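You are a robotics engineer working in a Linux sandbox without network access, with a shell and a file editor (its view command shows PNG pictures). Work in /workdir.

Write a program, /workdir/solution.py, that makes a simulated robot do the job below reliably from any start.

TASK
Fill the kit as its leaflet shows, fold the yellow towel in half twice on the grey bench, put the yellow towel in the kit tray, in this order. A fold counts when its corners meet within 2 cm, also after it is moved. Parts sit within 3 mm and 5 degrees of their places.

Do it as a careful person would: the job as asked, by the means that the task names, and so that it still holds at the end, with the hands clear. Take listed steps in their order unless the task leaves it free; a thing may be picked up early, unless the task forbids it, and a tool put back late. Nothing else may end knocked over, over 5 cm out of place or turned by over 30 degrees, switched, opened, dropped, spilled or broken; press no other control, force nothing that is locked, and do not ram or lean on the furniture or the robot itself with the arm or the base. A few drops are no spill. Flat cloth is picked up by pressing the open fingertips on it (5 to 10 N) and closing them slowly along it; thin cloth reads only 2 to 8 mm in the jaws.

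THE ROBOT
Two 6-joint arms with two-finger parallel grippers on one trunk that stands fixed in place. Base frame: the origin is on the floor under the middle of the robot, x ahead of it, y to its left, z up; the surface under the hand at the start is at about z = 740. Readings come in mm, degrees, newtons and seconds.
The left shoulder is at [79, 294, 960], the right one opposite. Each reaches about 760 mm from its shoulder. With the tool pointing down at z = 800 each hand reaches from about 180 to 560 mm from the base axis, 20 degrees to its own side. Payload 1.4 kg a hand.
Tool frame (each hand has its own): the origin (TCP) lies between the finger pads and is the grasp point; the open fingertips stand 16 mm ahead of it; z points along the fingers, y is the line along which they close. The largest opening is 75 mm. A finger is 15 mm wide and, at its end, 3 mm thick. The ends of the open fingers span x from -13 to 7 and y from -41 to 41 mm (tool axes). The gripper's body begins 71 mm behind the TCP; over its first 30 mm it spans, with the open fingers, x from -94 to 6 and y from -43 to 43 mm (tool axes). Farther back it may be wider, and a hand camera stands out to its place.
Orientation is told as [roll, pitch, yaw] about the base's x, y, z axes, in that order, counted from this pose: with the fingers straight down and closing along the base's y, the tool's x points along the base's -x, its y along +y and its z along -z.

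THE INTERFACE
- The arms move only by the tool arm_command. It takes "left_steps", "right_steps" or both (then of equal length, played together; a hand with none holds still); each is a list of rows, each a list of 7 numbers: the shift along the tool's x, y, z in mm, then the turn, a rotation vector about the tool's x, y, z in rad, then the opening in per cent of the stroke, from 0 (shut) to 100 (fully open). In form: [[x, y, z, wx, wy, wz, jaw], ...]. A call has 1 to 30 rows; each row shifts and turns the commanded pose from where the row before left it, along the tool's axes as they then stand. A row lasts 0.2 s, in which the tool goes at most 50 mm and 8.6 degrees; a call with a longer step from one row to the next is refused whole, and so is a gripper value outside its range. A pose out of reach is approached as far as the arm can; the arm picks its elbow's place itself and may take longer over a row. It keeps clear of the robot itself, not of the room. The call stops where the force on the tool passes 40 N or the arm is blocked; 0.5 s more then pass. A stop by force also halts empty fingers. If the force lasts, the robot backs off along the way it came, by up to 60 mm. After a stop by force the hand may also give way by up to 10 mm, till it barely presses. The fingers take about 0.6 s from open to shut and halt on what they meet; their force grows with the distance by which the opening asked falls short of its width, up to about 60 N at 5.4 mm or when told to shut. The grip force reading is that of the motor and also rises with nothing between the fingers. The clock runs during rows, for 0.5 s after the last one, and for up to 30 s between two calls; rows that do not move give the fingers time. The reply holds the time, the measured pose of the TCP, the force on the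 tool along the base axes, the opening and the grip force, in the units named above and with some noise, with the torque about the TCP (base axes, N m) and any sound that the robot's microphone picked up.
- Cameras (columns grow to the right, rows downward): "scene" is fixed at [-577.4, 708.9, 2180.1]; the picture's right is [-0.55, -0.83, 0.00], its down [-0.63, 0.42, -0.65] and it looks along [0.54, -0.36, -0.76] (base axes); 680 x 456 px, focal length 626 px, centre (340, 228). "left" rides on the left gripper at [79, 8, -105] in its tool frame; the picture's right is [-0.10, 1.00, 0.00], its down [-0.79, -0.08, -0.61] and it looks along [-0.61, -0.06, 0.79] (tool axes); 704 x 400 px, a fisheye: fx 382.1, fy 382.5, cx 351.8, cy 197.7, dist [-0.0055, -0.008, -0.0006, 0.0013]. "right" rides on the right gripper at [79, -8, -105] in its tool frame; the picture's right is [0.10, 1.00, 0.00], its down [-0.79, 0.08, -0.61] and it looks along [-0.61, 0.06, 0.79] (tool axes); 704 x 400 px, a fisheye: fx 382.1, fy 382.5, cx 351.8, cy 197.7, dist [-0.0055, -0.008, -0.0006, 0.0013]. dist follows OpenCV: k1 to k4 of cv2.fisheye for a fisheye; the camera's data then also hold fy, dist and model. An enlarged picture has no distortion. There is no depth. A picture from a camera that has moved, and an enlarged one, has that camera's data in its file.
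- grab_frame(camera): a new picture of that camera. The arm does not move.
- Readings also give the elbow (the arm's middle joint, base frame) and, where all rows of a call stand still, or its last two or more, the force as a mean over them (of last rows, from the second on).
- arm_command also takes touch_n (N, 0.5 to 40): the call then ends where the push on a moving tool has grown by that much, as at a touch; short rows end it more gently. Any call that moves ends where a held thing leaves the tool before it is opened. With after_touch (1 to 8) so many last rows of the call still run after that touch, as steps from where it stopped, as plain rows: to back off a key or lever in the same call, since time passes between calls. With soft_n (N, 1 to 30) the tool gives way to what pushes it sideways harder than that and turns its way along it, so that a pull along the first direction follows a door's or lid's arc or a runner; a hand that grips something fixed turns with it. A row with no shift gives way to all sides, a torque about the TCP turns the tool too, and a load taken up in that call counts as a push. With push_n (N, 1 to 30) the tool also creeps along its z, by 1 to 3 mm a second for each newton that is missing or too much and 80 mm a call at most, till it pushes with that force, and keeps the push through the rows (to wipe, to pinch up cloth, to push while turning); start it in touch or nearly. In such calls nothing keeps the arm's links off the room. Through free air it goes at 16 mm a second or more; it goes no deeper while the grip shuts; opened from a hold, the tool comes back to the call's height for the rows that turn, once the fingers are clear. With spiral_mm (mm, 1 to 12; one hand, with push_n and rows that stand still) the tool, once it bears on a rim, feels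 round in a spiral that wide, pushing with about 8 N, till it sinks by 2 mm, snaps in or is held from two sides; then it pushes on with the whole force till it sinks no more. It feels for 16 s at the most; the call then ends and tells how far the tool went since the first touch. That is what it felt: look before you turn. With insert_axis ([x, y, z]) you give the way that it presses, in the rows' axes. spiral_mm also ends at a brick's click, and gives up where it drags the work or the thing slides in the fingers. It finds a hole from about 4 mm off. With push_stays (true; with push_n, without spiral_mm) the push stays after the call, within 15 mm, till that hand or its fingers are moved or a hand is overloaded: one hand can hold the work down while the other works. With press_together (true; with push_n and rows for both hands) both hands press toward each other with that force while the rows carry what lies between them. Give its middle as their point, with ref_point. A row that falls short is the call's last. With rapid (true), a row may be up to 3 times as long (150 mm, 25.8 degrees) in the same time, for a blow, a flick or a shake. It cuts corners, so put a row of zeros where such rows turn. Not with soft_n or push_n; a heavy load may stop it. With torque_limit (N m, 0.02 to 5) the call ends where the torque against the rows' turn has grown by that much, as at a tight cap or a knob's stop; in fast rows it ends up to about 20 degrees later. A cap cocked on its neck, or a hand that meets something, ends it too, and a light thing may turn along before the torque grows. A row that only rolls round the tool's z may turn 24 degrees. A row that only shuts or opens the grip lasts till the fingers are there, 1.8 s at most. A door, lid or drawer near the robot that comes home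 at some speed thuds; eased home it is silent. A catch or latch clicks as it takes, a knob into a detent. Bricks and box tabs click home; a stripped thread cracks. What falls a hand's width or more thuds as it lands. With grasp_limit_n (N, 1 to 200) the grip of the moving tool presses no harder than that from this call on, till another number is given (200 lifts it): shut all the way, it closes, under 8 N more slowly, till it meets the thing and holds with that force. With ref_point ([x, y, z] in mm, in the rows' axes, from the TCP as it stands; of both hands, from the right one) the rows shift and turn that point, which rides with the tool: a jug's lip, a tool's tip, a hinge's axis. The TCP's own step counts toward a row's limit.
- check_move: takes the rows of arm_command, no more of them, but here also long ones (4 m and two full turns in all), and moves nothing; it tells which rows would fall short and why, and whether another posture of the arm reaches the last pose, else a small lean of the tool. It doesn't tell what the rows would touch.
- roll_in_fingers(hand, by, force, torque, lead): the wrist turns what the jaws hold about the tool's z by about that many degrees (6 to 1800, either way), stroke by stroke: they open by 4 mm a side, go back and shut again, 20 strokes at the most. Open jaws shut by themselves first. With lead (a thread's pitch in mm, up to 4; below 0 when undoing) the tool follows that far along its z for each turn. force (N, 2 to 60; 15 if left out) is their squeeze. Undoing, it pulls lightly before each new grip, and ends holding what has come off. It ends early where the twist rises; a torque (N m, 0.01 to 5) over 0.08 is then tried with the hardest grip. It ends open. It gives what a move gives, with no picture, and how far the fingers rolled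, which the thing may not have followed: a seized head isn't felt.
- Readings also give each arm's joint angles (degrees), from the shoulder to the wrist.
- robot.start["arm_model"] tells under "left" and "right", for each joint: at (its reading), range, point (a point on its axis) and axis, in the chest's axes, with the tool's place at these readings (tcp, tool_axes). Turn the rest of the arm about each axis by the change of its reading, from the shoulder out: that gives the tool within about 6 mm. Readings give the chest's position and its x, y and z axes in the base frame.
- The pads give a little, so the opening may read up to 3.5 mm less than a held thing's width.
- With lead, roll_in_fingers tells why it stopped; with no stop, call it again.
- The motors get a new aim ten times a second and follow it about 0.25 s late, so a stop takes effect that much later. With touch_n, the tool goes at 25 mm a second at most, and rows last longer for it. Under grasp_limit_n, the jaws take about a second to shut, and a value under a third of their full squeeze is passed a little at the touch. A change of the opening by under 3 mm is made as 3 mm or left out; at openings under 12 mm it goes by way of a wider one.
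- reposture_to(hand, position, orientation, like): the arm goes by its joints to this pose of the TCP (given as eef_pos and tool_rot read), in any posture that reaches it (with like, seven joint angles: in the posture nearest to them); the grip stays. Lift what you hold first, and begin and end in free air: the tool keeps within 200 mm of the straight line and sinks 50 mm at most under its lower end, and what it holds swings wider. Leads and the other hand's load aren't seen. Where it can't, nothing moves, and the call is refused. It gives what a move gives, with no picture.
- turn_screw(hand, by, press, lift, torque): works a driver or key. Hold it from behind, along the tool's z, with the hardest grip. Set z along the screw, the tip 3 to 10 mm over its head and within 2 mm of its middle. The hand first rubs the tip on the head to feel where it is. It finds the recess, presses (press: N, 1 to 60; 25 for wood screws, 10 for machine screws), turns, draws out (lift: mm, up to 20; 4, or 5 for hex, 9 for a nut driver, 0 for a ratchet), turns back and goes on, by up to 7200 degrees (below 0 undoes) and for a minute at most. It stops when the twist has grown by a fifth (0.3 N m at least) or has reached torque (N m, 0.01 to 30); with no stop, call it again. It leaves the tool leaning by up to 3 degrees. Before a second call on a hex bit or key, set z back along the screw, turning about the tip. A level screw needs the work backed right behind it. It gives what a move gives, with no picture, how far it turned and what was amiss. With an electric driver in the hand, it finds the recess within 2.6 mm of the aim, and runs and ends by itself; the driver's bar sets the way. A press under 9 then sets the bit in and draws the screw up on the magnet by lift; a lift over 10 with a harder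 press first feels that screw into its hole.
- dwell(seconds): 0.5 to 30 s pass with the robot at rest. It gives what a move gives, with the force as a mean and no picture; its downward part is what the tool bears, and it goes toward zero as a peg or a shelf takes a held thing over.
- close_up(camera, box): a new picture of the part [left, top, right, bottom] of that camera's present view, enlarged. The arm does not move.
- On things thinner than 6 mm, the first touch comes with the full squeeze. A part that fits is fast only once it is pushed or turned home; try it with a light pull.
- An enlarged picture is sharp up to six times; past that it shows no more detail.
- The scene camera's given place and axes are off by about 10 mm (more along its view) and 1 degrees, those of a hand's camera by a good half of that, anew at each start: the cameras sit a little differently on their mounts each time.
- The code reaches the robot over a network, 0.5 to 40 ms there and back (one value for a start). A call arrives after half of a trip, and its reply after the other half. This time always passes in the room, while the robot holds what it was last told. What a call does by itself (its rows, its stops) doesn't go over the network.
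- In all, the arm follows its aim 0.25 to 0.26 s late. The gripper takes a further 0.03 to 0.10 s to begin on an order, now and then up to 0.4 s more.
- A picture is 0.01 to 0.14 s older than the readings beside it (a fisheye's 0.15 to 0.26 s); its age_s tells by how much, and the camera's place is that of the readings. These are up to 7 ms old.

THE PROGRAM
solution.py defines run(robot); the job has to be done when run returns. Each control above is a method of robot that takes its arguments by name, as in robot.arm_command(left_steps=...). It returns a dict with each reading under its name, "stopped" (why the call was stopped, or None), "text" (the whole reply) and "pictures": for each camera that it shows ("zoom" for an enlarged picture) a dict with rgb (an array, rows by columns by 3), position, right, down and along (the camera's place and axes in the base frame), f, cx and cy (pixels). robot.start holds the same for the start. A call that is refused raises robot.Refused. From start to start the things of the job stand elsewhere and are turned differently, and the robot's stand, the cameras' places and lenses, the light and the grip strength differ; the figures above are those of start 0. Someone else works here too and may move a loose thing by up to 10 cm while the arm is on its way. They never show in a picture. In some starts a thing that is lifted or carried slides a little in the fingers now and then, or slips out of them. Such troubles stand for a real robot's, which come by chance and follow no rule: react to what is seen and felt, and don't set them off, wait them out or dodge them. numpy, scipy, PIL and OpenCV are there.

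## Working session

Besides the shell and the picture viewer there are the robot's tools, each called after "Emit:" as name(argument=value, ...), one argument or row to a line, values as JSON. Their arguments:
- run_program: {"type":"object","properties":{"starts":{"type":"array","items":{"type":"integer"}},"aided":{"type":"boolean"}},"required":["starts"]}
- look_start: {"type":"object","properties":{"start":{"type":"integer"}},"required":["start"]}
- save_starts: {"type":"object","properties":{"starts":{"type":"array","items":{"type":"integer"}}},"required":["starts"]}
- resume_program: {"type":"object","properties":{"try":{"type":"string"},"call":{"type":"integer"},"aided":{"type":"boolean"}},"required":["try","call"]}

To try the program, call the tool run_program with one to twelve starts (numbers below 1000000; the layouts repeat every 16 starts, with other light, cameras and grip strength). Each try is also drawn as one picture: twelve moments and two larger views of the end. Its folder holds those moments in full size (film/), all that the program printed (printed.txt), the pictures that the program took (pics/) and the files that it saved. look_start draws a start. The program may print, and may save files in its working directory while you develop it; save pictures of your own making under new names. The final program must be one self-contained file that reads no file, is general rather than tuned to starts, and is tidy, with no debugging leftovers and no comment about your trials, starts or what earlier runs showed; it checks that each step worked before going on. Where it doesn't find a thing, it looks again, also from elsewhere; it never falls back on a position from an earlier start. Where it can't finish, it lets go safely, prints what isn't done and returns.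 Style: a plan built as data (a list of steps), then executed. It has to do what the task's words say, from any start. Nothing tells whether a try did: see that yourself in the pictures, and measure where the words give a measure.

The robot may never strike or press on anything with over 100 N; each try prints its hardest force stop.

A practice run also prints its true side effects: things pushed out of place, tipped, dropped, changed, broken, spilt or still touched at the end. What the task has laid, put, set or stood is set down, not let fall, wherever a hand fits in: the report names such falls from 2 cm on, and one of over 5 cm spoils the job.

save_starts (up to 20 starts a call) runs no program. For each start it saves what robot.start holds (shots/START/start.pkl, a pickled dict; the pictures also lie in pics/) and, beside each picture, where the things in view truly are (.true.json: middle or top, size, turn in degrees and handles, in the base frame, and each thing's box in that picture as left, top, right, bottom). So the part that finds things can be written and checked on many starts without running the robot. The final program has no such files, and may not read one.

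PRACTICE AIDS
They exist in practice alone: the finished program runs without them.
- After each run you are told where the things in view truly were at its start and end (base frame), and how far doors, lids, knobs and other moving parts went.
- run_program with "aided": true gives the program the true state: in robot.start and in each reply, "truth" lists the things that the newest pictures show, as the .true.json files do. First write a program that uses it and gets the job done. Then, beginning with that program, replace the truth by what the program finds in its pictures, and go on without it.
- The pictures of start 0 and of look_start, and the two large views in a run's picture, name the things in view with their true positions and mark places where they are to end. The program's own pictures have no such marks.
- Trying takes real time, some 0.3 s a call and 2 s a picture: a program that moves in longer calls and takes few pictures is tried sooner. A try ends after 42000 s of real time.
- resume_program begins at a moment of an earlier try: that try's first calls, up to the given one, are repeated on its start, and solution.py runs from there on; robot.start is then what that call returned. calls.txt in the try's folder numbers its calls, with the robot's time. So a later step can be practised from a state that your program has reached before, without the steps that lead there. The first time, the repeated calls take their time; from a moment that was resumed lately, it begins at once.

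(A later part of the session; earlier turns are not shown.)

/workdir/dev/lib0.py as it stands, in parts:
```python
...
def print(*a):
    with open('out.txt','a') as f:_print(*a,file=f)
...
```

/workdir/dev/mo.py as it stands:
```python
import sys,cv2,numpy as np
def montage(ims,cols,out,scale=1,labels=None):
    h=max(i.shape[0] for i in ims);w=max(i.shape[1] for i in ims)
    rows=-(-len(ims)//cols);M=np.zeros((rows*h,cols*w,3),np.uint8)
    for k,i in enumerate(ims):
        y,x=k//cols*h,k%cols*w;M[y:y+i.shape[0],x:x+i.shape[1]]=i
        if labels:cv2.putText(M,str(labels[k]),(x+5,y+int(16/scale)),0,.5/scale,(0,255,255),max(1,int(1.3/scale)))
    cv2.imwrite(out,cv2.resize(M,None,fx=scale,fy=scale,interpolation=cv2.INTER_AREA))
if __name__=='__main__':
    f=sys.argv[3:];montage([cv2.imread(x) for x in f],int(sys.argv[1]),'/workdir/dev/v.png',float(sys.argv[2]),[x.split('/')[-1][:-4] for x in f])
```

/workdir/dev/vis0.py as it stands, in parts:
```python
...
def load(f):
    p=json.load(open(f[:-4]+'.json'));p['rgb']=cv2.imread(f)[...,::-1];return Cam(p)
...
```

```bash
cd /workdir && ls && ls src dev && cat mk.sh rv.sh rn.sh && cat src/a_base.py
```

```text
__pycache__
dev
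mk.sh
pics
rn.sh
runs
rv.sh
shots
solution.py
src
start0
dev:
cal.pkl
chk.pkl
dbg.py
e1.py
e2.py
e3.py
e4.py
e5.py
e6.py
e7.py
h1.py
h2.py
lib0.py
m1.py
m_left_0.png
m_left_12.png
m_left_4.png
m_left_8.png
m_right_0.png
m_right_12.png
m_right_4.png
m_right_8.png
m_scene_0.png
m_scene_12.png
m_scene_4.png
m_scene_8.png
mask_0_left.png
mask_0_right.png
mask_14_left.png
mask_14_right.png
mask_5_left.png
mask_5_right.png
mask_9_left.png
mask_9_right.png
mo.py
mont.py
par.txt
pv.py
sol.py
state12.pkl
t1.py
t2.py
t3.py
t4.py
v.png
vis0.py

src:
a_base.py
b_tray.py
c_cell.py
#!/bin/bash
cd /workdir; cat src/[a-y]_*.py dev/dbg.py "$@" > solution.py; python3 -m py_compile solution.py; cat src/[a-y]_*.py > dev/sol.py; cat >> dev/sol.py <<'F'

import pickle
np.set_printoptions(precision=1,suppress=True,linewidth=200)
def log(*a):print(*a)
def views(run):
    L=pickle.load(open(f'/workdir/runs/{run}/views.pkl','rb'))
    for l in L:
        v=View.__new__(View);v.__dict__.update(l['view']);v.clear=v.clear.astype(np.float32);l['view']=v
    return L
def TT(truth):
    t=truth['kit tray'];return inverse(pose([*t['centre'][:2],740],yawed(t['yaw']+90)))
F
#!/bin/bash
cd /workdir; d=$(ls -d runs/* | tail -1); echo $d $(tail -1 $d/calls.txt); grep -v 'stopped\|^touch' $d/out.txt
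python3 dev/mo.py ${2:-3} ${3:-.7} $(ls $d/pics/*.png | grep -v 'scene\|/000_' | tail -$1)
#!/bin/bash
# last N runs, K pictures each
cd /workdir; F=; for d in $(ls -d runs/* | tail -$1); do echo $d; cut -c1-${W:-220} $d/out.txt | grep -v "${X:-zzz}"; F="$F $(ls $d/pics/*.png | grep -v 'scene\|/000_' | grep "${P:-.}" | sort -t/ -k4 -n | tail -$2)"; done
python3 dev/mo.py ${3:-4} ${4:-.55} $F
"""Fill the printing kit, fold the yellow towel twice and lay it in the kit tray.

Lengths are in mm. Places are given in the bench frame: its origin lies on the bench under the
middle of the tray as first found, x points to the tray's empty bay, y to the left and z up.
"""
import itertools
from dataclasses import dataclass

import cv2
import numpy as np
from scipy import ndimage
from scipy.optimize import least_squares, linear_sum_assignment
from scipy.spatial.transform import Rotation

HANDS = ("left", "right")
BENCH_HEIGHT = 740.0
STROKE = 75.0
FINGERTIP = 16.0
UP = np.array([0.0, 0.0, 1.0])
FINGERS_DOWN = np.diag([-1.0, 1.0, -1.0])


class Failure(Exception):
    """A step that could not be done."""


# ---------------------------------------------------------------- geometry

def turn(vector):
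    return Rotation.from_rotvec(vector).as_matrix()


def turn_vector(matrix):
    return Rotation.from_matrix(matrix).as_rotvec()


def yawed(degrees):
    return turn(np.radians(degrees) * UP)


def pose(position, axes=np.eye(3)):
    position = np.asarray(position, float)
    result = np.zeros(position.shape[:-1] + (4, 4))
    result[..., :3, :3], result[..., :3, 3], result[..., 3, 3] = axes, position, 1
    return result


def twist(values):
    """The pose made of a shift and a rotation vector in degrees."""
    return pose(values[:3], turn(np.radians(values[3:])))


def inverse(frame):
    return np.linalg.inv(frame)


def apply(frame, points):
    return np.asarray(points, float) @ frame[:3, :3].T + frame[:3, 3]


def apply_each(frames, points):
    return points @ np.swapaxes(frames[..., :3, :3], -1, -2) + frames[..., None, :3, 3]


def shifted(frame, shift):
    return pose(shift) @ frame


def at_height(frame, z):
    return shifted(frame, (z - frame[2, 3]) * UP)


def blend(first, second, share):
    axes = first[:3, :3] @ turn(share * turn_vector(first[:3, :3].T @ second[:3, :3]))
    return pose(first[:3, 3] + share * (second[:3, 3] - first[:3, 3]), axes)


def gap(first, second):
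    """Distance and angle (degrees) between two poses."""
    step = inverse(first) @ second
    return length(step[:3, 3]), np.degrees(length(turn_vector(step[:3, :3])))


def length(vector):
    return np.linalg.norm(vector, axis=-1)


def unit(vector):
    return vector / (length(vector)[..., None] + 1e-12)


def left_of(vector):
    return np.stack([-vector[..., 1], vector[..., 0]], -1)


def heading(vector):
    return np.degrees(np.arctan2(vector[..., 1], vector[..., 0]))


def toward(degrees):
    return np.stack([np.cos(np.radians(degrees)), np.sin(np.radians(degrees))], -1)


def wrapped(degrees, period=360):
    return (degrees + period / 2) % period - period / 2


def raised(xy, z=0.0):
    xy = np.asarray(xy, float)[..., :2]
    return np.concatenate([xy, np.full(xy.shape[:-1] + (1,), z)], -1)


def levelled(frame):
    """The frame as it would stand upright on the bench."""
    return pose(raised(frame[:3, 3]), yawed(heading(frame[:3, 0])))


def grid(low, high, step):
    xs, ys = (np.arange(a, b + step / 2, step) for a, b in zip(low, high))
    return np.stack(np.meshgrid(xs, ys, indexing="ij"), -1)


def hand_axes(yaw, lean=0.0, roll=0.0):
    """Fingers down, closing across `yaw`; they lean toward `yaw` and roll toward its left."""
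    return Rotation.from_euler("ZXY", [yaw, roll, -lean], degrees=True).as_matrix() @ FINGERS_DOWN


# ---------------------------------------------------------------- cameras

def sample(image, pixels, outside=0):
    pixels = np.asarray(pixels, np.float32)
    rows = pixels.reshape(-1, 1, 2) if pixels.ndim == 2 else pixels
    values = cv2.remap(image, rows[..., 0], rows[..., 1], cv2.INTER_LINEAR, borderValue=outside)
    return values[:, 0] if pixels.ndim == 2 else values


def gripper_hulls(opening):
    """Corner points of both fingers and of their rail, in the tool frame."""
    inner = opening / 2
    finger = np.array([[7, inner, 16], [7, inner + 3, 16], [-13, inner, 16], [-13, inner + 3, 16],
                       [7, inner, -52], [7, inner + 28, -52], [-58, inner, -52], [-58, inner + 28, -52]])
    half = max(inner + 28, 45)
    rail = np.array(list(itertools.product((7, -94), np.linspace(-half, half, 5), (-56, -100))))
    return [finger, finger * [1, -1, 1], rail]


class View:
    """A picture with its lens and its camera's pose."""

    def __init__(self, picture, frame=None):
        axes = np.array([picture["right"], picture["down"], picture["along"]]).T
        self.read_frame = pose(picture["position"], turn(turn_vector(axes)))
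        self.frame = self.read_frame if frame is None else frame
        self.rgb = np.asarray(picture["rgb"], np.uint8)
        self.size = np.array(self.rgb.shape[1::-1])
        self.focal = np.array([picture["f"], picture.get("fy", picture["f"])])
        self.centre = np.array([picture["cx"], picture["cy"]]) - 0.5
        self.fisheye = np.r_[picture["dist"][::-1], 1] if picture.get("model") == "fisheye" else None
        self.clear = np.ones(self.rgb.shape[:2], np.float32)

    @property
    def eye(self):
        return self.frame[:3, 3]

    def pixels(self, local):
        """Pixels of points given in the camera's own axes."""
        if self.fisheye is None:
            return local[..., :2] / np.maximum(local[..., 2:], 1.0) * self.focal + self.centre
        angle = np.arctan2(length(local[..., :2]), local[..., 2])[..., None]
        return unit(local[..., :2]) * angle * np.polyval(self.fisheye, angle ** 2) * self.focal + self.centre

    def project(self, points):
        return self.pixels(apply(inverse(self.frame), points))

    def rays(self, pixels):
        flat = (np.asarray(pixels, float) - self.centre) / self.focal
        radius = length(flat)[..., None]
        angle = np.arctan(radius)
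        for _ in range(0 if self.fisheye is None else 6):
            angle = radius / np.polyval(self.fisheye, angle ** 2)
        return np.concatenate([unit(flat) * np.sin(angle), np.cos(angle)], -1) @ self.frame[:3, :3].T

    def onto(self, pixels, z):
        rays = self.rays(pixels)
        return self.eye + rays * (z - self.eye[2]) / np.minimum(rays[..., 2:], -1e-3)

    def hide(self, points, margin):
        """Mark the outline of these points as hidden."""
        hull = cv2.convexHull(np.clip(self.project(points), -9000, 9000).astype(np.int32))
        cv2.fillConvexPoly(self.clear, hull, 0)
        cv2.polylines(self.clear, [hull], True, 0, max(1, int(2 * margin)))

    def colours(self, points):
        """The colour seen at each point, and whether the point is in plain view."""
        pixels = self.project(points)
        return sample(self.rgb, pixels), sample(self.clear, pixels) > 0.99


# ---------------------------------------------------------------- arms

class Arm:
    """Kinematics of one arm, with the errors of its readings as learnt from its camera.

    Angles are those of the six moving joints in radians, counted from a straight, level arm.
    """

    JOINTS = [0, 1, 3, 4, 5, 6]
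    # Expected size of the errors: stand (mm, degrees), joints 2 to 6, camera mount, sag.
    ERROR_SIZE = np.array([60, 60, 4, 0.5, 0.5, 10, 0.5, 0.7, 3, 3, 3, 6, 6, 6, 0.5, 0.5, 0.5,
                           0.4, 0.4, 0.4, 0.3])
    USUAL_SAG = np.array([0.4, -0.2, 0.9, 0.4])
    STIFFNESS = np.array([80, 80, 80, 10, 10, 10]) * 1000.0

    def __init__(self, hand, start):
        model = start["arm_model"][hand]
        chest = np.array(start["chest position"])
        points = np.array(model["point"])[self.JOINTS] + chest
        tool = pose(model["tcp"] + chest, turn(turn_vector(np.array(model["tool_axes"]).T)))
        wrist = points[5] + tool[:3, 2] * ((points[4] - points[5]) @ tool[:3, 2])
        self.hand = hand
        self.pivot = raised(points[0], points[1][2])
        self.links = length(np.diff([self.pivot, *points[1:4], wrist], axis=0))
        self.wrist = apply(inverse(tool), wrist)
        mirrored = -np.sign(model["axis"][0][2])
        travel = np.radians(np.array(model["range"]).T - model["at"])[:, self.JOINTS]
        self.limits = self.inverse_kinematics(tool) + np.sort(travel * [mirrored, 1, 1, 1, mirrored, mirrored], 0)
        self.lens = View(start["pictures"][hand])
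        self.jaw = STROKE
        self.note(start)
        self.read_mount = inverse(self.read_tool) @ self.lens.read_frame
        self.rough_stand = pose(-BENCH_HEIGHT * UP)
        self.set_errors(np.zeros(len(self.ERROR_SIZE)))
        self.calibrated = False

    def note(self, reply):
        if self.hand + "_eef_pos" in reply:
            axes = Rotation.from_euler("xyz", reply[self.hand + "_tool_rot"], degrees=True).as_matrix()
            self.read_tool = pose(reply[self.hand + "_eef_pos"], axes @ FINGERS_DOWN)
            self.width = reply[self.hand + "_width"]

    def set_errors(self, errors):
        self.errors = errors
        self.stand = self.rough_stand @ pose(self.pivot) @ twist(errors[:6]) @ pose(-self.pivot)
        self.offsets = np.radians(np.r_[0, errors[6:11]])
        self.mount = self.read_mount @ twist(errors[11:17])
        self.sag = np.radians(self.USUAL_SAG + errors[17:])

    def inverse_kinematics(self, tool):
        wrist = tool[..., :3, :3] @ self.wrist + tool[..., :3, 3] - self.pivot
        azimuth = np.arctan2(wrist[..., 1], wrist[..., 0])
        axes = turn(-azimuth[..., None] * UP) @ tool[..., :3, :3] @ FINGERS_DOWN
        pitch = np.arctan2(axes[..., 0, 2], axes[..., 2, 2]) + np.pi / 2
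        offset, upper, fore, hand = self.links
        out = length(wrist[..., :2]) - offset - hand * np.cos(pitch)
        down = -wrist[..., 2] - hand * np.sin(pitch)
        elbow = np.arccos(np.clip((out ** 2 + down ** 2 - upper ** 2 - fore ** 2) / (2 * upper * fore), -1, 1))
        shoulder = np.arctan2(down, out) - np.arctan2(fore * np.sin(elbow), upper + fore * np.cos(elbow))
        return np.stack([-azimuth, shoulder, elbow, pitch - shoulder - elbow,
                         -np.arcsin(np.clip(axes[..., 1, 2], -1, 1)),
                         np.arctan2(axes[..., 1, 0], axes[..., 1, 1])], -1)

    def forward_kinematics(self, angles):
        slopes = np.cumsum(angles[..., 1:4], -1)
        out, down = self.links[0] + np.cos(slopes) @ self.links[1:], np.sin(slopes) @ self.links[1:]
        wrist = np.stack([out * np.cos(angles[..., 0]), -out * np.sin(angles[..., 0]), -down], -1)
        hand = Rotation.from_euler("YXZ", np.concatenate([slopes[..., 2:] - np.pi / 2, angles[..., 4:]], -1))
        axes = turn(-angles[..., :1] * UP) @ hand.as_matrix() @ FINGERS_DOWN
        return pose(self.pivot + wrist - axes @ self.wrist, axes)

    def deviation(self, angles):
        """True joint angles less the read ones."""
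        levers = np.cos(np.cumsum(angles[..., 1:4], -1))
        side, pitch = angles[..., 4], angles[..., 1:4].sum(-1)
        loads = np.stack([levers @ [1, 0.7, 0.3] - 1, levers[..., 1:] @ [1, 0.4] - 1,
                          levers[..., 2] * (0.4 + 0.6 * np.cos(side)), -np.sin(side) * np.sin(pitch)], -1)
        result = np.zeros_like(angles) + self.offsets
        result[..., 1:5] += self.sag * loads
        return result

    def true_pose(self, read_tool):
        angles = self.inverse_kinematics(read_tool)
        return self.stand @ self.forward_kinematics(angles + self.deviation(angles))

    def angles_for(self, tool):
        """The joint readings at which the tool truly has this pose."""
        angles = self.inverse_kinematics(inverse(self.stand) @ tool)
        return angles - self.deviation(angles - self.deviation(angles))

    def slack(self, tool):
        """Degrees left to the nearest joint limit or to a stretched elbow; negative out of reach."""
        angles = self.angles_for(np.asarray(tool))
        room = np.minimum(angles - self.limits[0], self.limits[1] - angles).min(-1)
        return np.degrees(np.minimum(room, angles[..., 2] - np.radians(16)))

    def preloaded(self, tool, force):
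        """The pose to aim at so that the fingertips, held at `tool`, exert this force."""
        angles = self.angles_for(tool)
        tips = self.true_pose(self.forward_kinematics(angles + 1e-4 * np.eye(7, 6))) @ [0, 0, FINGERTIP, 1]
        torques = (tips[:6, :3] - tips[6, :3]) @ force / 1e-4
        return self.true_pose(self.forward_kinematics(angles + torques / self.STIFFNESS))

    @property
    def tool(self):
        return self.true_pose(self.read_tool)

    @property
    def shoulder(self):
        return apply(self.stand, self.pivot)

    def bearing(self, point):
        return heading(np.asarray(point)[..., :2] - self.shoulder[:2])

    def outline(self, opening):
        """Points on the outside of the hand and its camera, in the tool frame."""
        camera = self.mount[:3, 3] + np.array(list(itertools.product((-18, 22), (-20, 20), (-24, 8))))
        wrist = self.wrist + np.array(list(itertools.product((-55, 55), (-55, 55), (0,))))
        return np.vstack(gripper_hulls(opening) + [camera, wrist])

    def calibrate(self, sightings):
        """Fit the errors to pairs of read and true camera poses; returns each pair's misfit."""
        read, true = (np.array(frames) for frames in zip(*sightings))
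        if len(sightings) == 1:
            self.rough_stand = levelled(true[0]) @ inverse(levelled(read[0])) @ pose(-BENCH_HEIGHT * UP)
        ahead = pose([0, 0, 220])

        def misfits(errors):
            self.set_errors(errors)
            off = inverse(true @ ahead) @ self.true_pose(read @ inverse(self.read_mount)) @ self.mount @ ahead
            return np.c_[off[:, :3, 3] / 0.5, np.degrees(turn_vector(off[:, :3, :3])) / 0.15]

        def residuals(errors):
            return np.r_[misfits(errors).ravel(), errors / self.ERROR_SIZE]

        best = least_squares(residuals, self.errors, x_scale=self.ERROR_SIZE, method="lm", ftol=1e-4)
        return np.sqrt(np.mean(misfits(best.x) ** 2, 1))


class Rig:
    """Moves the arms and takes pictures, all in the bench frame."""

    def __init__(self, robot):
        self.robot = robot
        self.left, self.right = self.arms = [Arm(hand, robot.start) for hand in HANDS]

    def call(self, control, **arguments):
        reply = getattr(self.robot, control)(**arguments)
        for arm in self.arms:
            arm.note(reply)
        return reply

    @staticmethod
    def rows(arm, poses, openings=None):
        """Command rows that take the hand through these poses, one row each."""
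        read = np.concatenate([[arm.read_tool], arm.forward_kinematics(arm.angles_for(np.array(poses)))])
        steps = inverse(read[:-1]) @ read[1:]
        jaws = np.broadcast_to(arm.jaw if openings is None else openings, len(poses)) * 100 / STROKE
        rows = np.c_[steps[:, :3, 3], turn_vector(steps[:, :3, :3]), np.clip(jaws, 0, 100)]
        rows[(length(rows[:, :3]) < 0.02) & (length(rows[:, 3:6]) < 1e-4), :6] = 0
        return rows

    def play(self, rows, **options):
        """Send rows for one or both arms; returns why they were stopped, if they were."""
        for first in range(0, max(map(len, rows.values())), 30):
            part = {arm: np.asarray(values[first:first + 30], float) for arm, values in rows.items()}
            for arm, values in part.items():
                arm.jaw = values[-1, 6] * STROKE / 100
            steps = {arm.hand + "_steps": values.tolist() for arm, values in part.items()}
            stopped = self.call("arm_command", **steps, **options)["stopped"]
            if stopped:
                return stopped
        return None

    def move(self, paths, step=40.0, rest=0, **options):
        """Take each arm in straight lines through its poses, the arms keeping time."""
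        corners = {arm: [arm.tool, *path] for arm, path in paths.items()}
        fine = {arm: [] for arm in paths}
        for k in range(max(map(len, paths.values()))):
            spans = np.array([gap(*path[k:k + 2]) for path in corners.values()])
            count = max(1, int(np.ceil((spans / [step, 7.5]).max())))
            for arm, path in corners.items():
                fine[arm] += [blend(*path[k:k + 2], (i + 1) / count) for i in range(count)]
        return self.play({arm: self.rows(arm, path + path[-1:] * rest) for arm, path in fine.items()}, **options)

    def settle(self, goals, tolerance=1.5, tries=3):
        """Make up for what friction leaves undone."""
        for _ in range(tries):
            if all(gap(arm.tool, goal)[0] <= tolerance for arm, goal in goals.items()):
                return
            self.move({arm: [goal] for arm, goal in goals.items()}, step=15, rest=1)

    def swing(self, arm, goal, floor=110.0):
        """Go to a pose through free air by the joints, rising above `floor` first."""
        path = [at_height(arm.tool, floor)] if arm.tool[2, 3] < floor - 10 else []
        above = at_height(goal, max(goal[2, 3], floor))
        ends = arm.angles_for(np.array([(path or [arm.tool])[0], above]))
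        fine = arm.true_pose(arm.forward_kinematics(np.linspace(*np.clip(ends, *arm.limits), 300)))
        steps = inverse(fine[:-1]) @ fine[1:]
        effort = np.cumsum(np.maximum(length(steps[:, :3, 3]) / 42, length(turn_vector(steps[:, :3, :3])) / 0.11))
        marks = np.linspace(0, effort[-1], int(effort[-1]) + 2)[1:]
        path += [at_height(frame, max(frame[2, 3], floor - 10)) for frame in fine[1:][np.searchsorted(effort, marks)]]
        self.move({arm: path + [goal]}, step=47, rest=2)
        return gap(arm.tool, goal)[0] < 30

    def set_jaws(self, openings, **options):
        self.play({arm: [[0] * 6 + [100 * opening / STROKE]] * 2 for arm, opening in openings.items()}, **options)

    def bear_down(self, arms, newtons):
        """Press harder on what the hands touch; a negative force takes the load off again."""
        self.move({arm: [arm.preloaded(arm.tool, -newtons * UP)] for arm in arms}, step=6, rest=1)

    def park(self, arm):
        """Fold the arm away to its own side."""
        bearing = 65 if arm is self.left else -65
        place = raised(arm.pivot[:2] + 270 * toward(bearing), BENCH_HEIGHT + 220)
        goal = arm.true_pose(pose(place, hand_axes(bearing)))
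        if gap(arm.tool, goal)[0] > 40:
            self.swing(arm, goal)

    def look(self, arm, at=None):
        """A picture from the hand's camera, enlarged round the points `at` if given."""
        if at is None:
            picture = self.call("grab_frame", camera=arm.hand)["pictures"][arm.hand]
        else:
            pixels = arm.lens.pixels(apply(inverse(arm.tool @ arm.mount), at))
            low = np.clip(pixels.min(0), 0, arm.lens.size - 40)
            high = np.clip(pixels.max(0), low + 40, arm.lens.size)
            box = [int(value) for value in (*low, *high)]
            picture = self.call("close_up", camera=arm.hand, box=box)["pictures"]["zoom"]
        view = View(picture)
        view.frame = arm.tool @ arm.mount @ inverse(arm.read_tool @ arm.read_mount) @ view.read_frame
        for hull in gripper_hulls(arm.width):
            view.hide(apply(arm.tool, hull), view.focal[0] * (0.02 if arm.calibrated else 0.06))
        return view
```

```bash
cd /workdir && cat src/b_tray.py src/c_cell.py dev/dbg.py dev/h2.py
```

```text
# ---------------------------------------------------------------- the tray

TRAY_HALF = np.array([166.0, 114.0])
TRAY_RIM, TRAY_FLOOR, TRAY_WALL = 26.0, 5.0, 6.0
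FOAM_TOP, FOAM_END = 17.0, -58.0
FOAM_MIDDLE = np.array([-109.0, 0.0, FOAM_TOP])
BAY_MIDDLE = np.array([54.0, 0.0, TRAY_FLOOR])
PART_HEIGHT = 40.0
HALF_WIDTH = {"jar": 17.0, "stamp": 14.0}
POCKET_PLAY = 1.0
POCKETS = ([("jar", np.array([-85.0, y])) for y in (64, 0, -64)]
           + [("stamp", np.array([-136.0, y])) for y in (78, 26, -26, -78)])


def section(kind, count=20):
    """Points round a jar's or a stamp's section of half width 1, with their outward normals."""
    if kind == "jar":
        points = toward(np.arange(count) * 360 / count)
        return points, points
    normals = np.repeat(toward(np.arange(4) * 90), count // 4, 0)
    return normals + np.tile(np.linspace(-0.75, 0.75, count // 4), 4)[:, None] * left_of(normals), normals


def straight_edge(first, last, z, bright_side):
    count = int(length(np.subtract(last, first)) / 6)
    return np.c_[raised(np.linspace(first, last, count), z), np.tile(raised(bright_side), (count, 1))]


def tray_edges(eye):
    """The tray's edges as seen from `eye`: rows of a point and the direction of the brighter side."""
    (x, y), (inner_x, inner_y) = TRAY_HALF, TRAY_HALF - TRAY_WALL
    lines = [([-inner_x, 4 - inner_y], [-inner_x, inner_y - 4], [-1, 0]),
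             ([FOAM_END, 4 - inner_y], [FOAM_END, inner_y - 4], [1, 0])]
    if inner_x - eye[0] > eye[2] / 4:
        lines.append(([inner_x, 6 - inner_y], [inner_x, inner_y - 6], [1, 0]))
    for side in (-1, 1):
        lines += [([4 - x, side * y], [x - 4, side * y], [0, -side]),
                  ([side * x, 4 - y], [side * x, y - 4], [-side, 0]),
                  ([4 - inner_x, side * inner_y], [FOAM_END - 4, side * inner_y], [0, side])]
        if inner_y - side * eye[1] > eye[2] / 4:
            lines.append(([FOAM_END + 15, side * inner_y], [inner_x - 8, side * inner_y], [0, side]))
    edges = [straight_edge(first, last, TRAY_RIM, bright) for first, last, bright in lines]
    for kind, middle in POCKETS:
        half = HALF_WIDTH[kind] + POCKET_PLAY
        shape, normals = section(kind)
        points = middle + half * shape
        for z, other in ((FOAM_TOP, TRAY_FLOOR), (TRAY_FLOOR, FOAM_TOP)):
            slope = (eye[:2] - points) / (eye[2] - z)
            past = np.linalg.norm(points + slope * (other - z) - middle, 2 if kind == "jar" else np.inf, axis=1)
            rim = points + slope * (TRAY_RIM - z)
            seen = (past < half - 0.3) & (abs(rim - FOAM_MIDDLE[:2]) < [49, inner_y - 2]).all(1)
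            edges.append(np.c_[raised(points, z), raised(-normals)][seen])
    return np.vstack(edges)


def edge_normals(view, frame, edges):
    """Pixels of the edge points and the direction across each edge in the picture."""
    points, sides = edges[:, :3], edges[:, 3:6]
    along = edges[:, 6:9] if edges.shape[1] > 6 else np.cross(sides, UP)
    pixels, ahead, aside = (view.project(apply(frame, points + 0.5 * step)) for step in (0, along, sides))
    across = unit(left_of(ahead - pixels))
    return pixels, across * np.sign(np.sum(across * (aside - pixels), 1))[:, None]


def seek_edges(image, clear, pixels, across, reach):
    """Offset of the strongest rise near each pixel (of the strongest change, in a colour image)."""
    offsets = np.arange(-reach - 1, reach + 1.01, 0.5)
    places = pixels[:, None] + offsets[:, None] * across[:, None]
    values = sample(image, places)
    rise, offsets = values[:, 2:] - values[:, :-2], offsets[1:-1]
    rise = length(rise) if rise.ndim == 3 else rise
    peak = np.argmax((rise * np.exp(-0.5 * (offsets / reach) ** 2))[:, 1:-1], 1) + 1
    strength = rise[np.arange(len(peak)), peak]
    weights = np.clip(rise - 0.4 * strength[:, None], 0, None) * (abs(offsets - offsets[peak, None]) < 2.1)
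    visible = sample(clear, places).min(1) > 0.99
    return weights @ offsets / (weights.sum(1) + 1e-9), visible & (strength > 5), visible


def fit_edges(view, image, frame, model, reaches, freedom, close=0.8):
    """Move `frame` till the model's edges lie on those of the image.

    `freedom` tells how far each shift and turn of the frame may be expected to go. Returns the
    frame, the number of edge points that fit within `close` pixels and their share of those in view.
    """
    guess, change = frame, np.zeros(6)
    stiffness = np.diag(0.1 / np.maximum(freedom, 1e-4) ** 2)
    for reach in reaches:
        edges = model(apply(inverse(frame), view.eye))
        pixels, across = edge_normals(view, frame, edges)
        offsets, found, visible = seek_edges(image, view.clear, pixels, across, reach)
        if found.sum() < 12:
            return guess, 0, 0.0
        points, across, aims = edges[found, :3], across[found], (pixels + across * offsets[:, None])[found]
        for _ in range(3):
            trials = [guess @ twist(change + step) for step in np.vstack([np.zeros(6), 0.01 * np.eye(6)])]
            misses = np.sum((aims - view.project(apply_each(np.array(trials), points))) * across, -1)
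            slopes, miss = (misses[0] - misses[1:]) / 0.01, misses[0]
            weighted = slopes / (1 + (4 * miss / reach) ** 2)
            change += np.linalg.solve(weighted @ slopes.T + stiffness, weighted @ miss - stiffness @ change)
        frame = guess @ twist(change)
    fitting = int(np.sum(abs(miss) < close))
    return frame, fitting, fitting / visible.sum()


def brightness(rgb):
    return cv2.GaussianBlur(rgb[..., :2].mean(-1).astype(np.float32), (0, 0), 0.7)


def track_tray(view, guess, reaches=(8, 5, 3, 2, 2)):
    """The tray's pose in this picture, or None if it isn't near the guess."""
    frame, fitting, share = fit_edges(view, brightness(view.rgb), guess, tray_edges, reaches, [30] * 3 + [6] * 3)
    return frame if fitting > 90 and share > 0.62 else None


def tray_template(yaw, step):
    """The dark foam with its pale rim and pockets, from above."""
    points = grid([-140, -140], [140, 140], step) @ yawed(yaw)[:2, :2] + FOAM_MIDDLE[:2]
    off = abs(points - FOAM_MIDDLE[:2]) - [51, 108]
    inside, pale = off.max(-1) < TRAY_WALL, off.max(-1) > 0
    for kind, middle in POCKETS:
        pale |= length(points - middle) < HALF_WIDTH[kind]
    template = inside * (pale - pale[inside].mean())
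    return template.astype(np.float32), inside.astype(np.float32)


def search_tray(view, step=5.0):
    """The tray's pose from anywhere in this picture, or None."""
    points = raised(grid(view.eye[:2] - 550, view.eye[:2] + 550, step), FOAM_TOP)
    colours, seen = view.colours(points)
    if not seen.any():
        return None
    plan = brightness(np.where(seen[..., None], colours, np.median(colours[seen])))
    matches = []
    for yaw in range(0, 360, 6):
        template, inside = tray_template(yaw, step)
        mean, square = (cv2.filter2D(plan ** power, -1, inside / inside.sum()) for power in (1, 2))
        score = cv2.filter2D(plan, -1, template) / np.sqrt(np.maximum(square - mean ** 2, 0) + 200)
        best = np.unravel_index(np.argmax(score), score.shape)
        matches.append((score[best], pose(points[best], yawed(yaw)) @ pose(-FOAM_MIDDLE)))
    matches.sort(key=lambda match: -match[0])
    for (_, guess), first in itertools.product(matches[:5], (8, 16)):
        frame = track_tray(view, guess, (first, first, 8, 6, 4, 3, 2, 2))
        if frame is not None:
            return frame
    return None


# ---------------------------------------------------------------- the workplace

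class Workplace(Rig):
    """The robot together with what it knows of the bench."""

    def __init__(self, robot):
        super().__init__(robot)
        self.tray = np.eye(4)
        self.leaflet = None
        self.random = np.random.default_rng(0)

    def leaflet_room(self, points):
        """Distance of points from the leaflet; till it is found, from all the space behind the tray."""
        if self.leaflet is None:
            return TRAY_HALF[0] + 0.25 * points[..., 2] - points[..., 0]
        frame, half_width = self.leaflet
        x, y, z = np.moveaxis(apply(inverse(frame), points), -1, 0)
        return np.max([0.3 * z - x, abs(y) - half_width, z - 275], 0)

    def trunk_room(self, arm, points):
        """Distance of points from the robot's own platform, shoulders and mast."""
        x, y, z = np.moveaxis(apply(inverse(arm.stand), points), -1, 0)
        platform = np.max([x - 150, abs(y) - 420, z - 930], 0)
        return np.min([platform, np.hypot(x - 60, abs(y) - 300) - 120, np.hypot(x + 100, y) - 200], 0)

    def lookouts(self, arm, count=40000):
        """A random choice of tool poses in free air from which the camera can look round."""
        bearing = np.radians(self.random.uniform(-110, 110, count))
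        reach, z = self.random.uniform(170, 560, count), self.random.uniform(110, 400, count)
        places = np.c_[arm.pivot[:2] + reach[:, None] * toward(np.degrees(bearing)), BENCH_HEIGHT + z]
        wrists = self.random.uniform([-45, -45, -110], [20, 45, 110], (count, 3))
        axes = turn(bearing[:, None] * UP) @ Rotation.from_euler("YXZ", wrists, degrees=True).as_matrix()
        tools = arm.stand @ pose(places, axes @ FINGERS_DOWN)
        tools = tools[arm.slack(tools) > 5]
        points = apply_each(tools, arm.outline(arm.width))
        free = (points[..., 2] > 90) & (self.leaflet_room(points) > 45) & (self.trunk_room(arm, points) > 15)
        return tools[free.all(1)]

    @staticmethod
    def in_sight(arm, tools, points, border=12):
        """For each tool pose, which of the points its camera would have in plain view."""
        lens = arm.lens
        lens.frame, lens.clear = arm.mount, np.ones_like(lens.clear)
        for hull in gripper_hulls(arm.width):
            lens.hide(hull, border + 8)
        pixels = lens.pixels(apply_each(inverse(tools @ arm.mount), points))
        inside = ((pixels > border) & (pixels < lens.size - border)).all(-1)
        columns, rows = np.moveaxis(np.clip(pixels, 0, lens.size - 1).astype(int), -1, 0)
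        return inside & (lens.clear[rows, columns] > 0)


def find_tray(work):
    """Look round for the tray, and found the bench frame on it."""
    work.set_jaws({arm: 0 for arm in work.arms})
    work.park(work.left)
    arm = work.right
    for reach, bearing in itertools.product((260, 350), (30, -10, 55, -45)):
        place = raised(arm.shoulder[:2] + reach * toward(bearing), 230)
        work.swing(arm, pose(place, hand_axes(bearing - 25)))
        view = work.look(arm)
        tray = search_tray(view)
        if tray is not None:
            arm.calibrate([(view.read_frame, inverse(tray) @ view.frame)])
            work.left.rough_stand = arm.rough_stand
            work.left.set_errors(work.left.errors)
            return
    raise Failure("the kit tray is nowhere to be seen")


def calibrate_arm(work, hand, wanted=10):
    """Learn the arm's errors by looking at the tray from many postures."""
    arm, other = work.arms if hand == "left" else work.arms[::-1]
    work.park(other)
    marks = apply(work.tray, raised(grid([-160, -108], [-52, 108], 27), FOAM_TOP)).reshape(-1, 3)
    sightings, visited = [], [arm.angles_for(arm.tool)]
    for _ in range(3 * wanted):
        tools = work.lookouts(arm)
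        sight = (tools @ arm.mount)[:, :3, 3] - marks.mean(0)
        tools = tools[(length(sight) < 400) & (unit(sight)[:, 2] > 0.7)]
        tools = tools[np.argsort(-work.in_sight(arm, tools, marks, 20).mean(1), kind="stable")[:60]]
        angles = arm.angles_for(tools)
        novelty = length((angles[:, None] - visited) * [2, 1, 1, 1, 1.5, 0.7]).min(1)
        visited.append(angles[np.argmax(novelty)])
        work.swing(arm, tools[np.argmax(novelty)])
        view = work.look(arm)
        tray = track_tray(view, work.tray, (14, 9, 6, 4, 3, 2, 2)) if sightings else None
        tray = search_tray(view) if tray is None else tray
        if tray is None:
            continue
        sightings.append((view.read_frame, work.tray @ inverse(tray) @ view.frame))
        misfit = arm.calibrate(sightings)
        log('cal', hand, len(sightings), misfit.round(1))
        if misfit.max() > 4:
            sightings.pop(int(np.argmax(misfit)))
            arm.calibrate(sightings)
        if len(sightings) == wanted:
            arm.calibrated = True
            return
    raise Failure(f"the {hand} arm could not be calibrated on the tray")

import pickle, time
np.set_printoptions(precision=1,suppress=True,linewidth=200)
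_T0=time.time()
def log(*a):
    with open('out.txt','a') as f:print(f'[{getattr(Rig,"n",0)} {time.time()-_T0:.0f}s]',*a,file=f)
_call=Rig.call;Rig.n=0;Rig.truth={};VIEWS=[]
def _dcall(self,control,**k):
    r=_call(self,control,**k);Rig.n+=1;self.last=r
    for t in r.get('truth') or []:
        if 'centre' in t:Rig.truth[t['name']]=t
    if r.get('stopped') and 'touch' not in str(r['stopped']):log('STOP',r['stopped'])
    return r
Rig.call=_dcall
_look=Rig.look
def _dlook(self,arm,at=None):
    v=_look(self,arm,at);d=dict(v.__dict__);d['clear']=(v.clear>0);VIEWS.append(dict(view=d,n=Rig.n,hand=arm.hand,tool=arm.tool,width=arm.width,truth=dict(Rig.truth),tag=getattr(self,'tag','')));return v
Rig.look=_dlook
def save_state(w,f='state.pkl'):
    pickle.dump(dict(arms=[(a.rough_stand,a.errors) for a in w.arms],truth=Rig.truth,extra={k:v for k,v in w.__dict__.items() if k in('tray','leaflet','bench')}),open(f,'wb'))
def save_views():pickle.dump(VIEWS,open('views.pkl','wb'))
def load_state(w,S):
    for a,(r,e) in zip(w.arms,S['arms']):a.rough_stand=r;a.set_errors(e);a.calibrated=True
    w.__dict__.update(S['extra']);Rig.truth.update(S['truth'])
def TT():
    t=Rig.truth['kit tray'];return inverse(pose([*t['centre'][:2],740],yawed(t['yaw']+90)))
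import traceback
def guarded(f):
    def run(robot):
        try:f(robot)
        except Exception:log(traceback.format_exc()[-1500:])
        finally:save_views()
    return run
def begin(robot,s=12):
    global w,L,R
    st=pickle.load(open(f'/workdir/shots/{s}/start.pkl','rb'));cur=robot.start
    robot.start=st;w=Workplace(robot);load_state(w,pickle.load(open(f'/workdir/dev/state{s}.pkl','rb')));w.sc=View(st['pictures']['scene'])
    w.call('dwell',seconds=.5);L,R=w.arms
    for a in w.arms:a.jaw=0 if a.width<11 else a.width
    return w
def C():return apply(TT(),Rig.truth['yellow towel']['own_corners'])
def scene(c,r=260):
    u,v=w.sc.project(apply(inverse(TT()),raised(c) if len(c)==2 else c));k=w.sc.focal[0]*r/length(w.sc.eye-apply(inverse(TT()),raised(c)))
    w.call('close_up',camera='scene',box=[int(max(0,u-k*1.3)),int(max(0,v-k)),int(min(680,u+k*1.3)),int(min(456,v+k))])
def say(t):log(t,*[x for a in w.arms for x in (apply(a.tool,[0,0,16]),a.width)],C().round().astype(int).tolist(),Rig.truth['yellow towel']['lies_open'])
def tip_pose(place,axes):
    axes=np.asarray(axes);drop=np.minimum(axes[...,2,0]*7,axes[...,2,0]*-13)
    return pose(np.asarray(place,float)-FINGERTIP*axes[...,2]-drop[...,None]*UP,axes)
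def ease(arm,place,yaw,lean=0,roll=0,k=1.0):
    d=grid([-60,-60],[60,60],3).reshape(-1,2);T=tip_pose(place,Rotation.from_euler('ZXY',np.c_[np.full(len(d),yaw),roll+d[:,1],-lean-d[:,0]],degrees=True).as_matrix()@FINGERS_DOWN)
    return T[np.argmin(length(d*[1,k])+100*np.maximum(4-arm.slack(T),0))]
def pinch(G,opening=55,push=7,n=8):
    w.set_jaws({a:opening for a in G})
    for a,T in G.items():w.swing(a,shifted(T,[0,0,30]))
    w.move({a:[shifted(T,[0,0,10])] for a,T in G.items()},step=10);w.move({a:[shifted(T,[0,0,1])] for a,T in G.items()},step=5);say('above')
    w.bear_down(G,push);say('press');log([w.last[h+'_ft_force'] for h in HANDS])
    j=opening/.75;w.play({a:[[0]*6+[x] for x in np.linspace(j,0,n+1)[1:]]+[[0]*7]*2 for a in G});say('shut')
    w.bear_down(G,-push);say('unload')
def lookb():
    for a in w.arms:w.look(a)
def away():
    w.move({a:[at_height(a.tool,max(a.tool[2,3],120))] for a in w.arms});w.park(R);w.swing(L,pose([-130,80,190],hand_axes(-50)));scene(C().mean(0),230);say('end')
def shove(a,path,opening=70,push=4):
    # path: (xy,yaw)
    T=[ease(a,raised(p,2),y,k=9) for p,y in path];w.set_jaws({a:opening});w.swing(a,shifted(T[0],[0,0,30]));w.move({a:[shifted(T[0],[0,0,10])]},step=10);w.move({a:[T[0]]},step=5);w.bear_down([a],push)
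    z=a.tool[2,3]-T[0][2,3];w.move({a:[shifted(t,z*UP) for t in T[1:]]},step=14,rest=1);say('slid');w.bear_down([a],-push);w.move({a:[shifted(a.tool,[0,0,60])]},step=20)
def carry(P,n,yaw,lean,path,step=25):
    w.move({a:[ease(a,raised(P[a]+s*n,z),yaw[a],lean[a],roll*np.sign(left_of(toward(yaw[a]))@n)) for s,z,roll in path] for a in P},step=step,rest=2)
def pinch2(G,opening=70,mid=22,push=7,lift=5,lim=200):
    w.set_jaws({a:opening for a in G})
    for a,T in G.items():w.swing(a,shifted(T,[0,0,30]))
    w.move({a:[shifted(T,[0,0,10])] for a,T in G.items()},step=10);w.move({a:[shifted(T,[0,0,1])] for a,T in G.items()},step=5);w.bear_down(G,push)
    w.play({a:[[0]*6+[x/.75] for x in np.linspace(opening,mid,7)[1:]] for a in G});say('ridge')
    w.move({a:[shifted(a.preloaded(a.tool,(push+3)*UP),lift*UP)] for a in G},step=6)
    w.play({a:[[0]*6+[x/.75] for x in (mid-7,8,0,0)] for a in G},grasp_limit_n=lim);say('shut')
def param():
    L_=open('/workdir/dev/par.txt').read().split('\n');open('/workdir/dev/par.txt','w').write('\n'.join(L_[1:]));log(L_[0]);return eval(L_[0])
def say(t):log(t,*[(a.width,round(apply(a.tool,[0,0,16])[2])) for a in (R,L)],C().round().astype(int).tolist())
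```

View /workdir/start0/pics/000_scene.png

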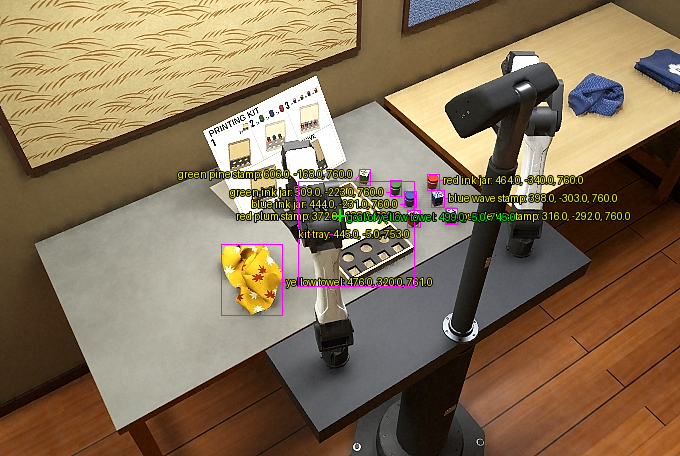

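```bash
cd /workdir && nproc && free -g && cat dev/mo.py dev/m1.py && python3 -c "
import json
d=json.load(open('shots/0/pics/000_scene.true.json')) if __import__('os').path.exists('shots/0/pics/000_scene.true.json') else None
print(json.dumps(d)[:3500])
"; ls shots/0 shots/0/*
```

```text
2
               total        used        free      shared  buff/cache   available
Mem:               3           0           3           0           0           3
Swap:              0           0           0
import sys,cv2,numpy as np
def montage(ims,cols,out,scale=1,labels=None):
    h=max(i.shape[0] for i in ims);w=max(i.shape[1] for i in ims)
    rows=-(-len(ims)//cols);M=np.zeros((rows*h,cols*w,3),np.uint8)
    for k,i in enumerate(ims):
        y,x=k//cols*h,k%cols*w;M[y:y+i.shape[0],x:x+i.shape[1]]=i
        if labels:cv2.putText(M,str(labels[k]),(x+5,y+int(16/scale)),0,.5/scale,(0,255,255),max(1,int(1.3/scale)))
    cv2.imwrite(out,cv2.resize(M,None,fx=scale,fy=scale,interpolation=cv2.INTER_AREA))
if __name__=='__main__':
    f=sys.argv[3:];montage([cv2.imread(x) for x in f],int(sys.argv[1]),'/workdir/dev/v.png',float(sys.argv[2]),[x.split('/')[-1][:-4] for x in f])
@guarded
def run(robot):
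    w=Workplace(robot)
    try:
        find_tray(w);log('found')
        for h in HANDS:
            calibrate_arm(w,h)
        for a in w.arms:log(a.hand,a.errors,'stand',(inverse(TT())@a.stand@pose(a.pivot))[:3,3])
        save_state(w)
        w.tag='parts';a=w.right
        for p,y in (([-130,-270,210],0),([30,-270,200],0),([130,-270,170],0)):
            for lean in range(0,60,5):
                T=pose(p,hand_axes(a.bearing(p),lean))
                if a.slack(T)>4:break
            w.swing(a,T);w.look(a)
        w.tag='leaf'
        for p in ([-10,-120,190],[-10,0,190]):
            T=pose(p,hand_axes(10,42));log(a.slack(T));w.swing(a,T);w.look(a)
    finally:save_views()
{"time_s": 0.0, "things": [{"name": "red plum stamp", "centre": [372.0, -189.0, 760.0], "size": [28.0, 28.0, 40.0], "yaw": 6.0, "tilt": 0, "foot_top_z": [740.0, 780.0], "box": [407, 210, 420, 227]}, {"name": "blue wave stamp", "centre": [398.0, -303.0, 760.0], "size": [28.0, 28.0, 40.0], "yaw": 167.0, "tilt": 0, "foot_top_z": [740.0, 780.0], "box": [431, 190, 444, 207]}, {"name": "green pine stamp", "centre": [606.0, -168.0, 760.0], "size": [28.0, 28.0, 40.0], "yaw": 37.0, "tilt": 0, "foot_top_z": [740.0, 780.0], "box": [359, 169, 370, 185]}, {"name": "purple iris stamp", "centre": [316.0, -292.0, 760.0], "size": [28.0, 28.0, 40.0], "yaw": 147.0, "tilt": 0, "foot_top_z": [740.0, 780.0], "box": [445, 208, 457, 224]}, {"name": "red ink jar", "centre": [464.0, -340.0, 760.0], "size": [34.0, 34.0, 40.0], "yaw": 137.0, "tilt": 0, "foot_top_z": [740.0, 780.0], "box": [427, 174, 439, 190]}, {"name": "blue ink jar", "centre": [444.0, -231.0, 760.0], "size": [34.0, 34.0, 40.0], "yaw": 59.0, "tilt": 0, "foot_top_z": [740.0, 780.0], "box": [404, 191, 416, 207]}, {"name": "green ink jar", "centre": [509.0,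 -223.0, 760.0], "size": [34.0, 34.0, 40.0], "yaw": 87.0, "tilt": 0, "foot_top_z": [740.0, 780.0], "box": [390, 180, 401, 196]}, {"name": "yellow towel", "centre": [476.0, 320.0, 761.0], "corners": [[346.0, 317.0, 757.0], [512.0, 238.0, 748.0], [574.0, 352.0, 741.0], [347.0, 387.0, 744.0]], "top_z": 803.0, "own_corners": [[503.0, 335.0, 741.0], [512.0, 238.0, 748.0], [498.0, 262.0, 789.0], [377.0, 364.0, 741.0]], "lies_open": 0.28, "box": [221, 244, 282, 315]}, {"name": "grey bench", "top": [585.0, 180.0, 740.0], "size": [1240.0, 680.0], "yaw": 90.0}, {"name": "kit tray", "top": [499.0, -5.0, 745.0], "size": [216.0, 212.0], "yaw": 90.0}, {"name": "kit tray", "centre": [445.0, -5.0, 753.0], "size": [228.0, 332.0, 26.0], "yaw": -90.0, "tilt": 0, "foot_top_z": [740.0, 766.0], "box": [298, 181, 414, 286]}]}
shots/0/start.pkl

shots/0:
pics
start.pkl

shots/0/pics:
000_left.json
000_left.png
000_left.true.json
000_right.json
000_right.png
000_right.true.json
000_scene.json
000_scene.png
000_scene.true.json
```

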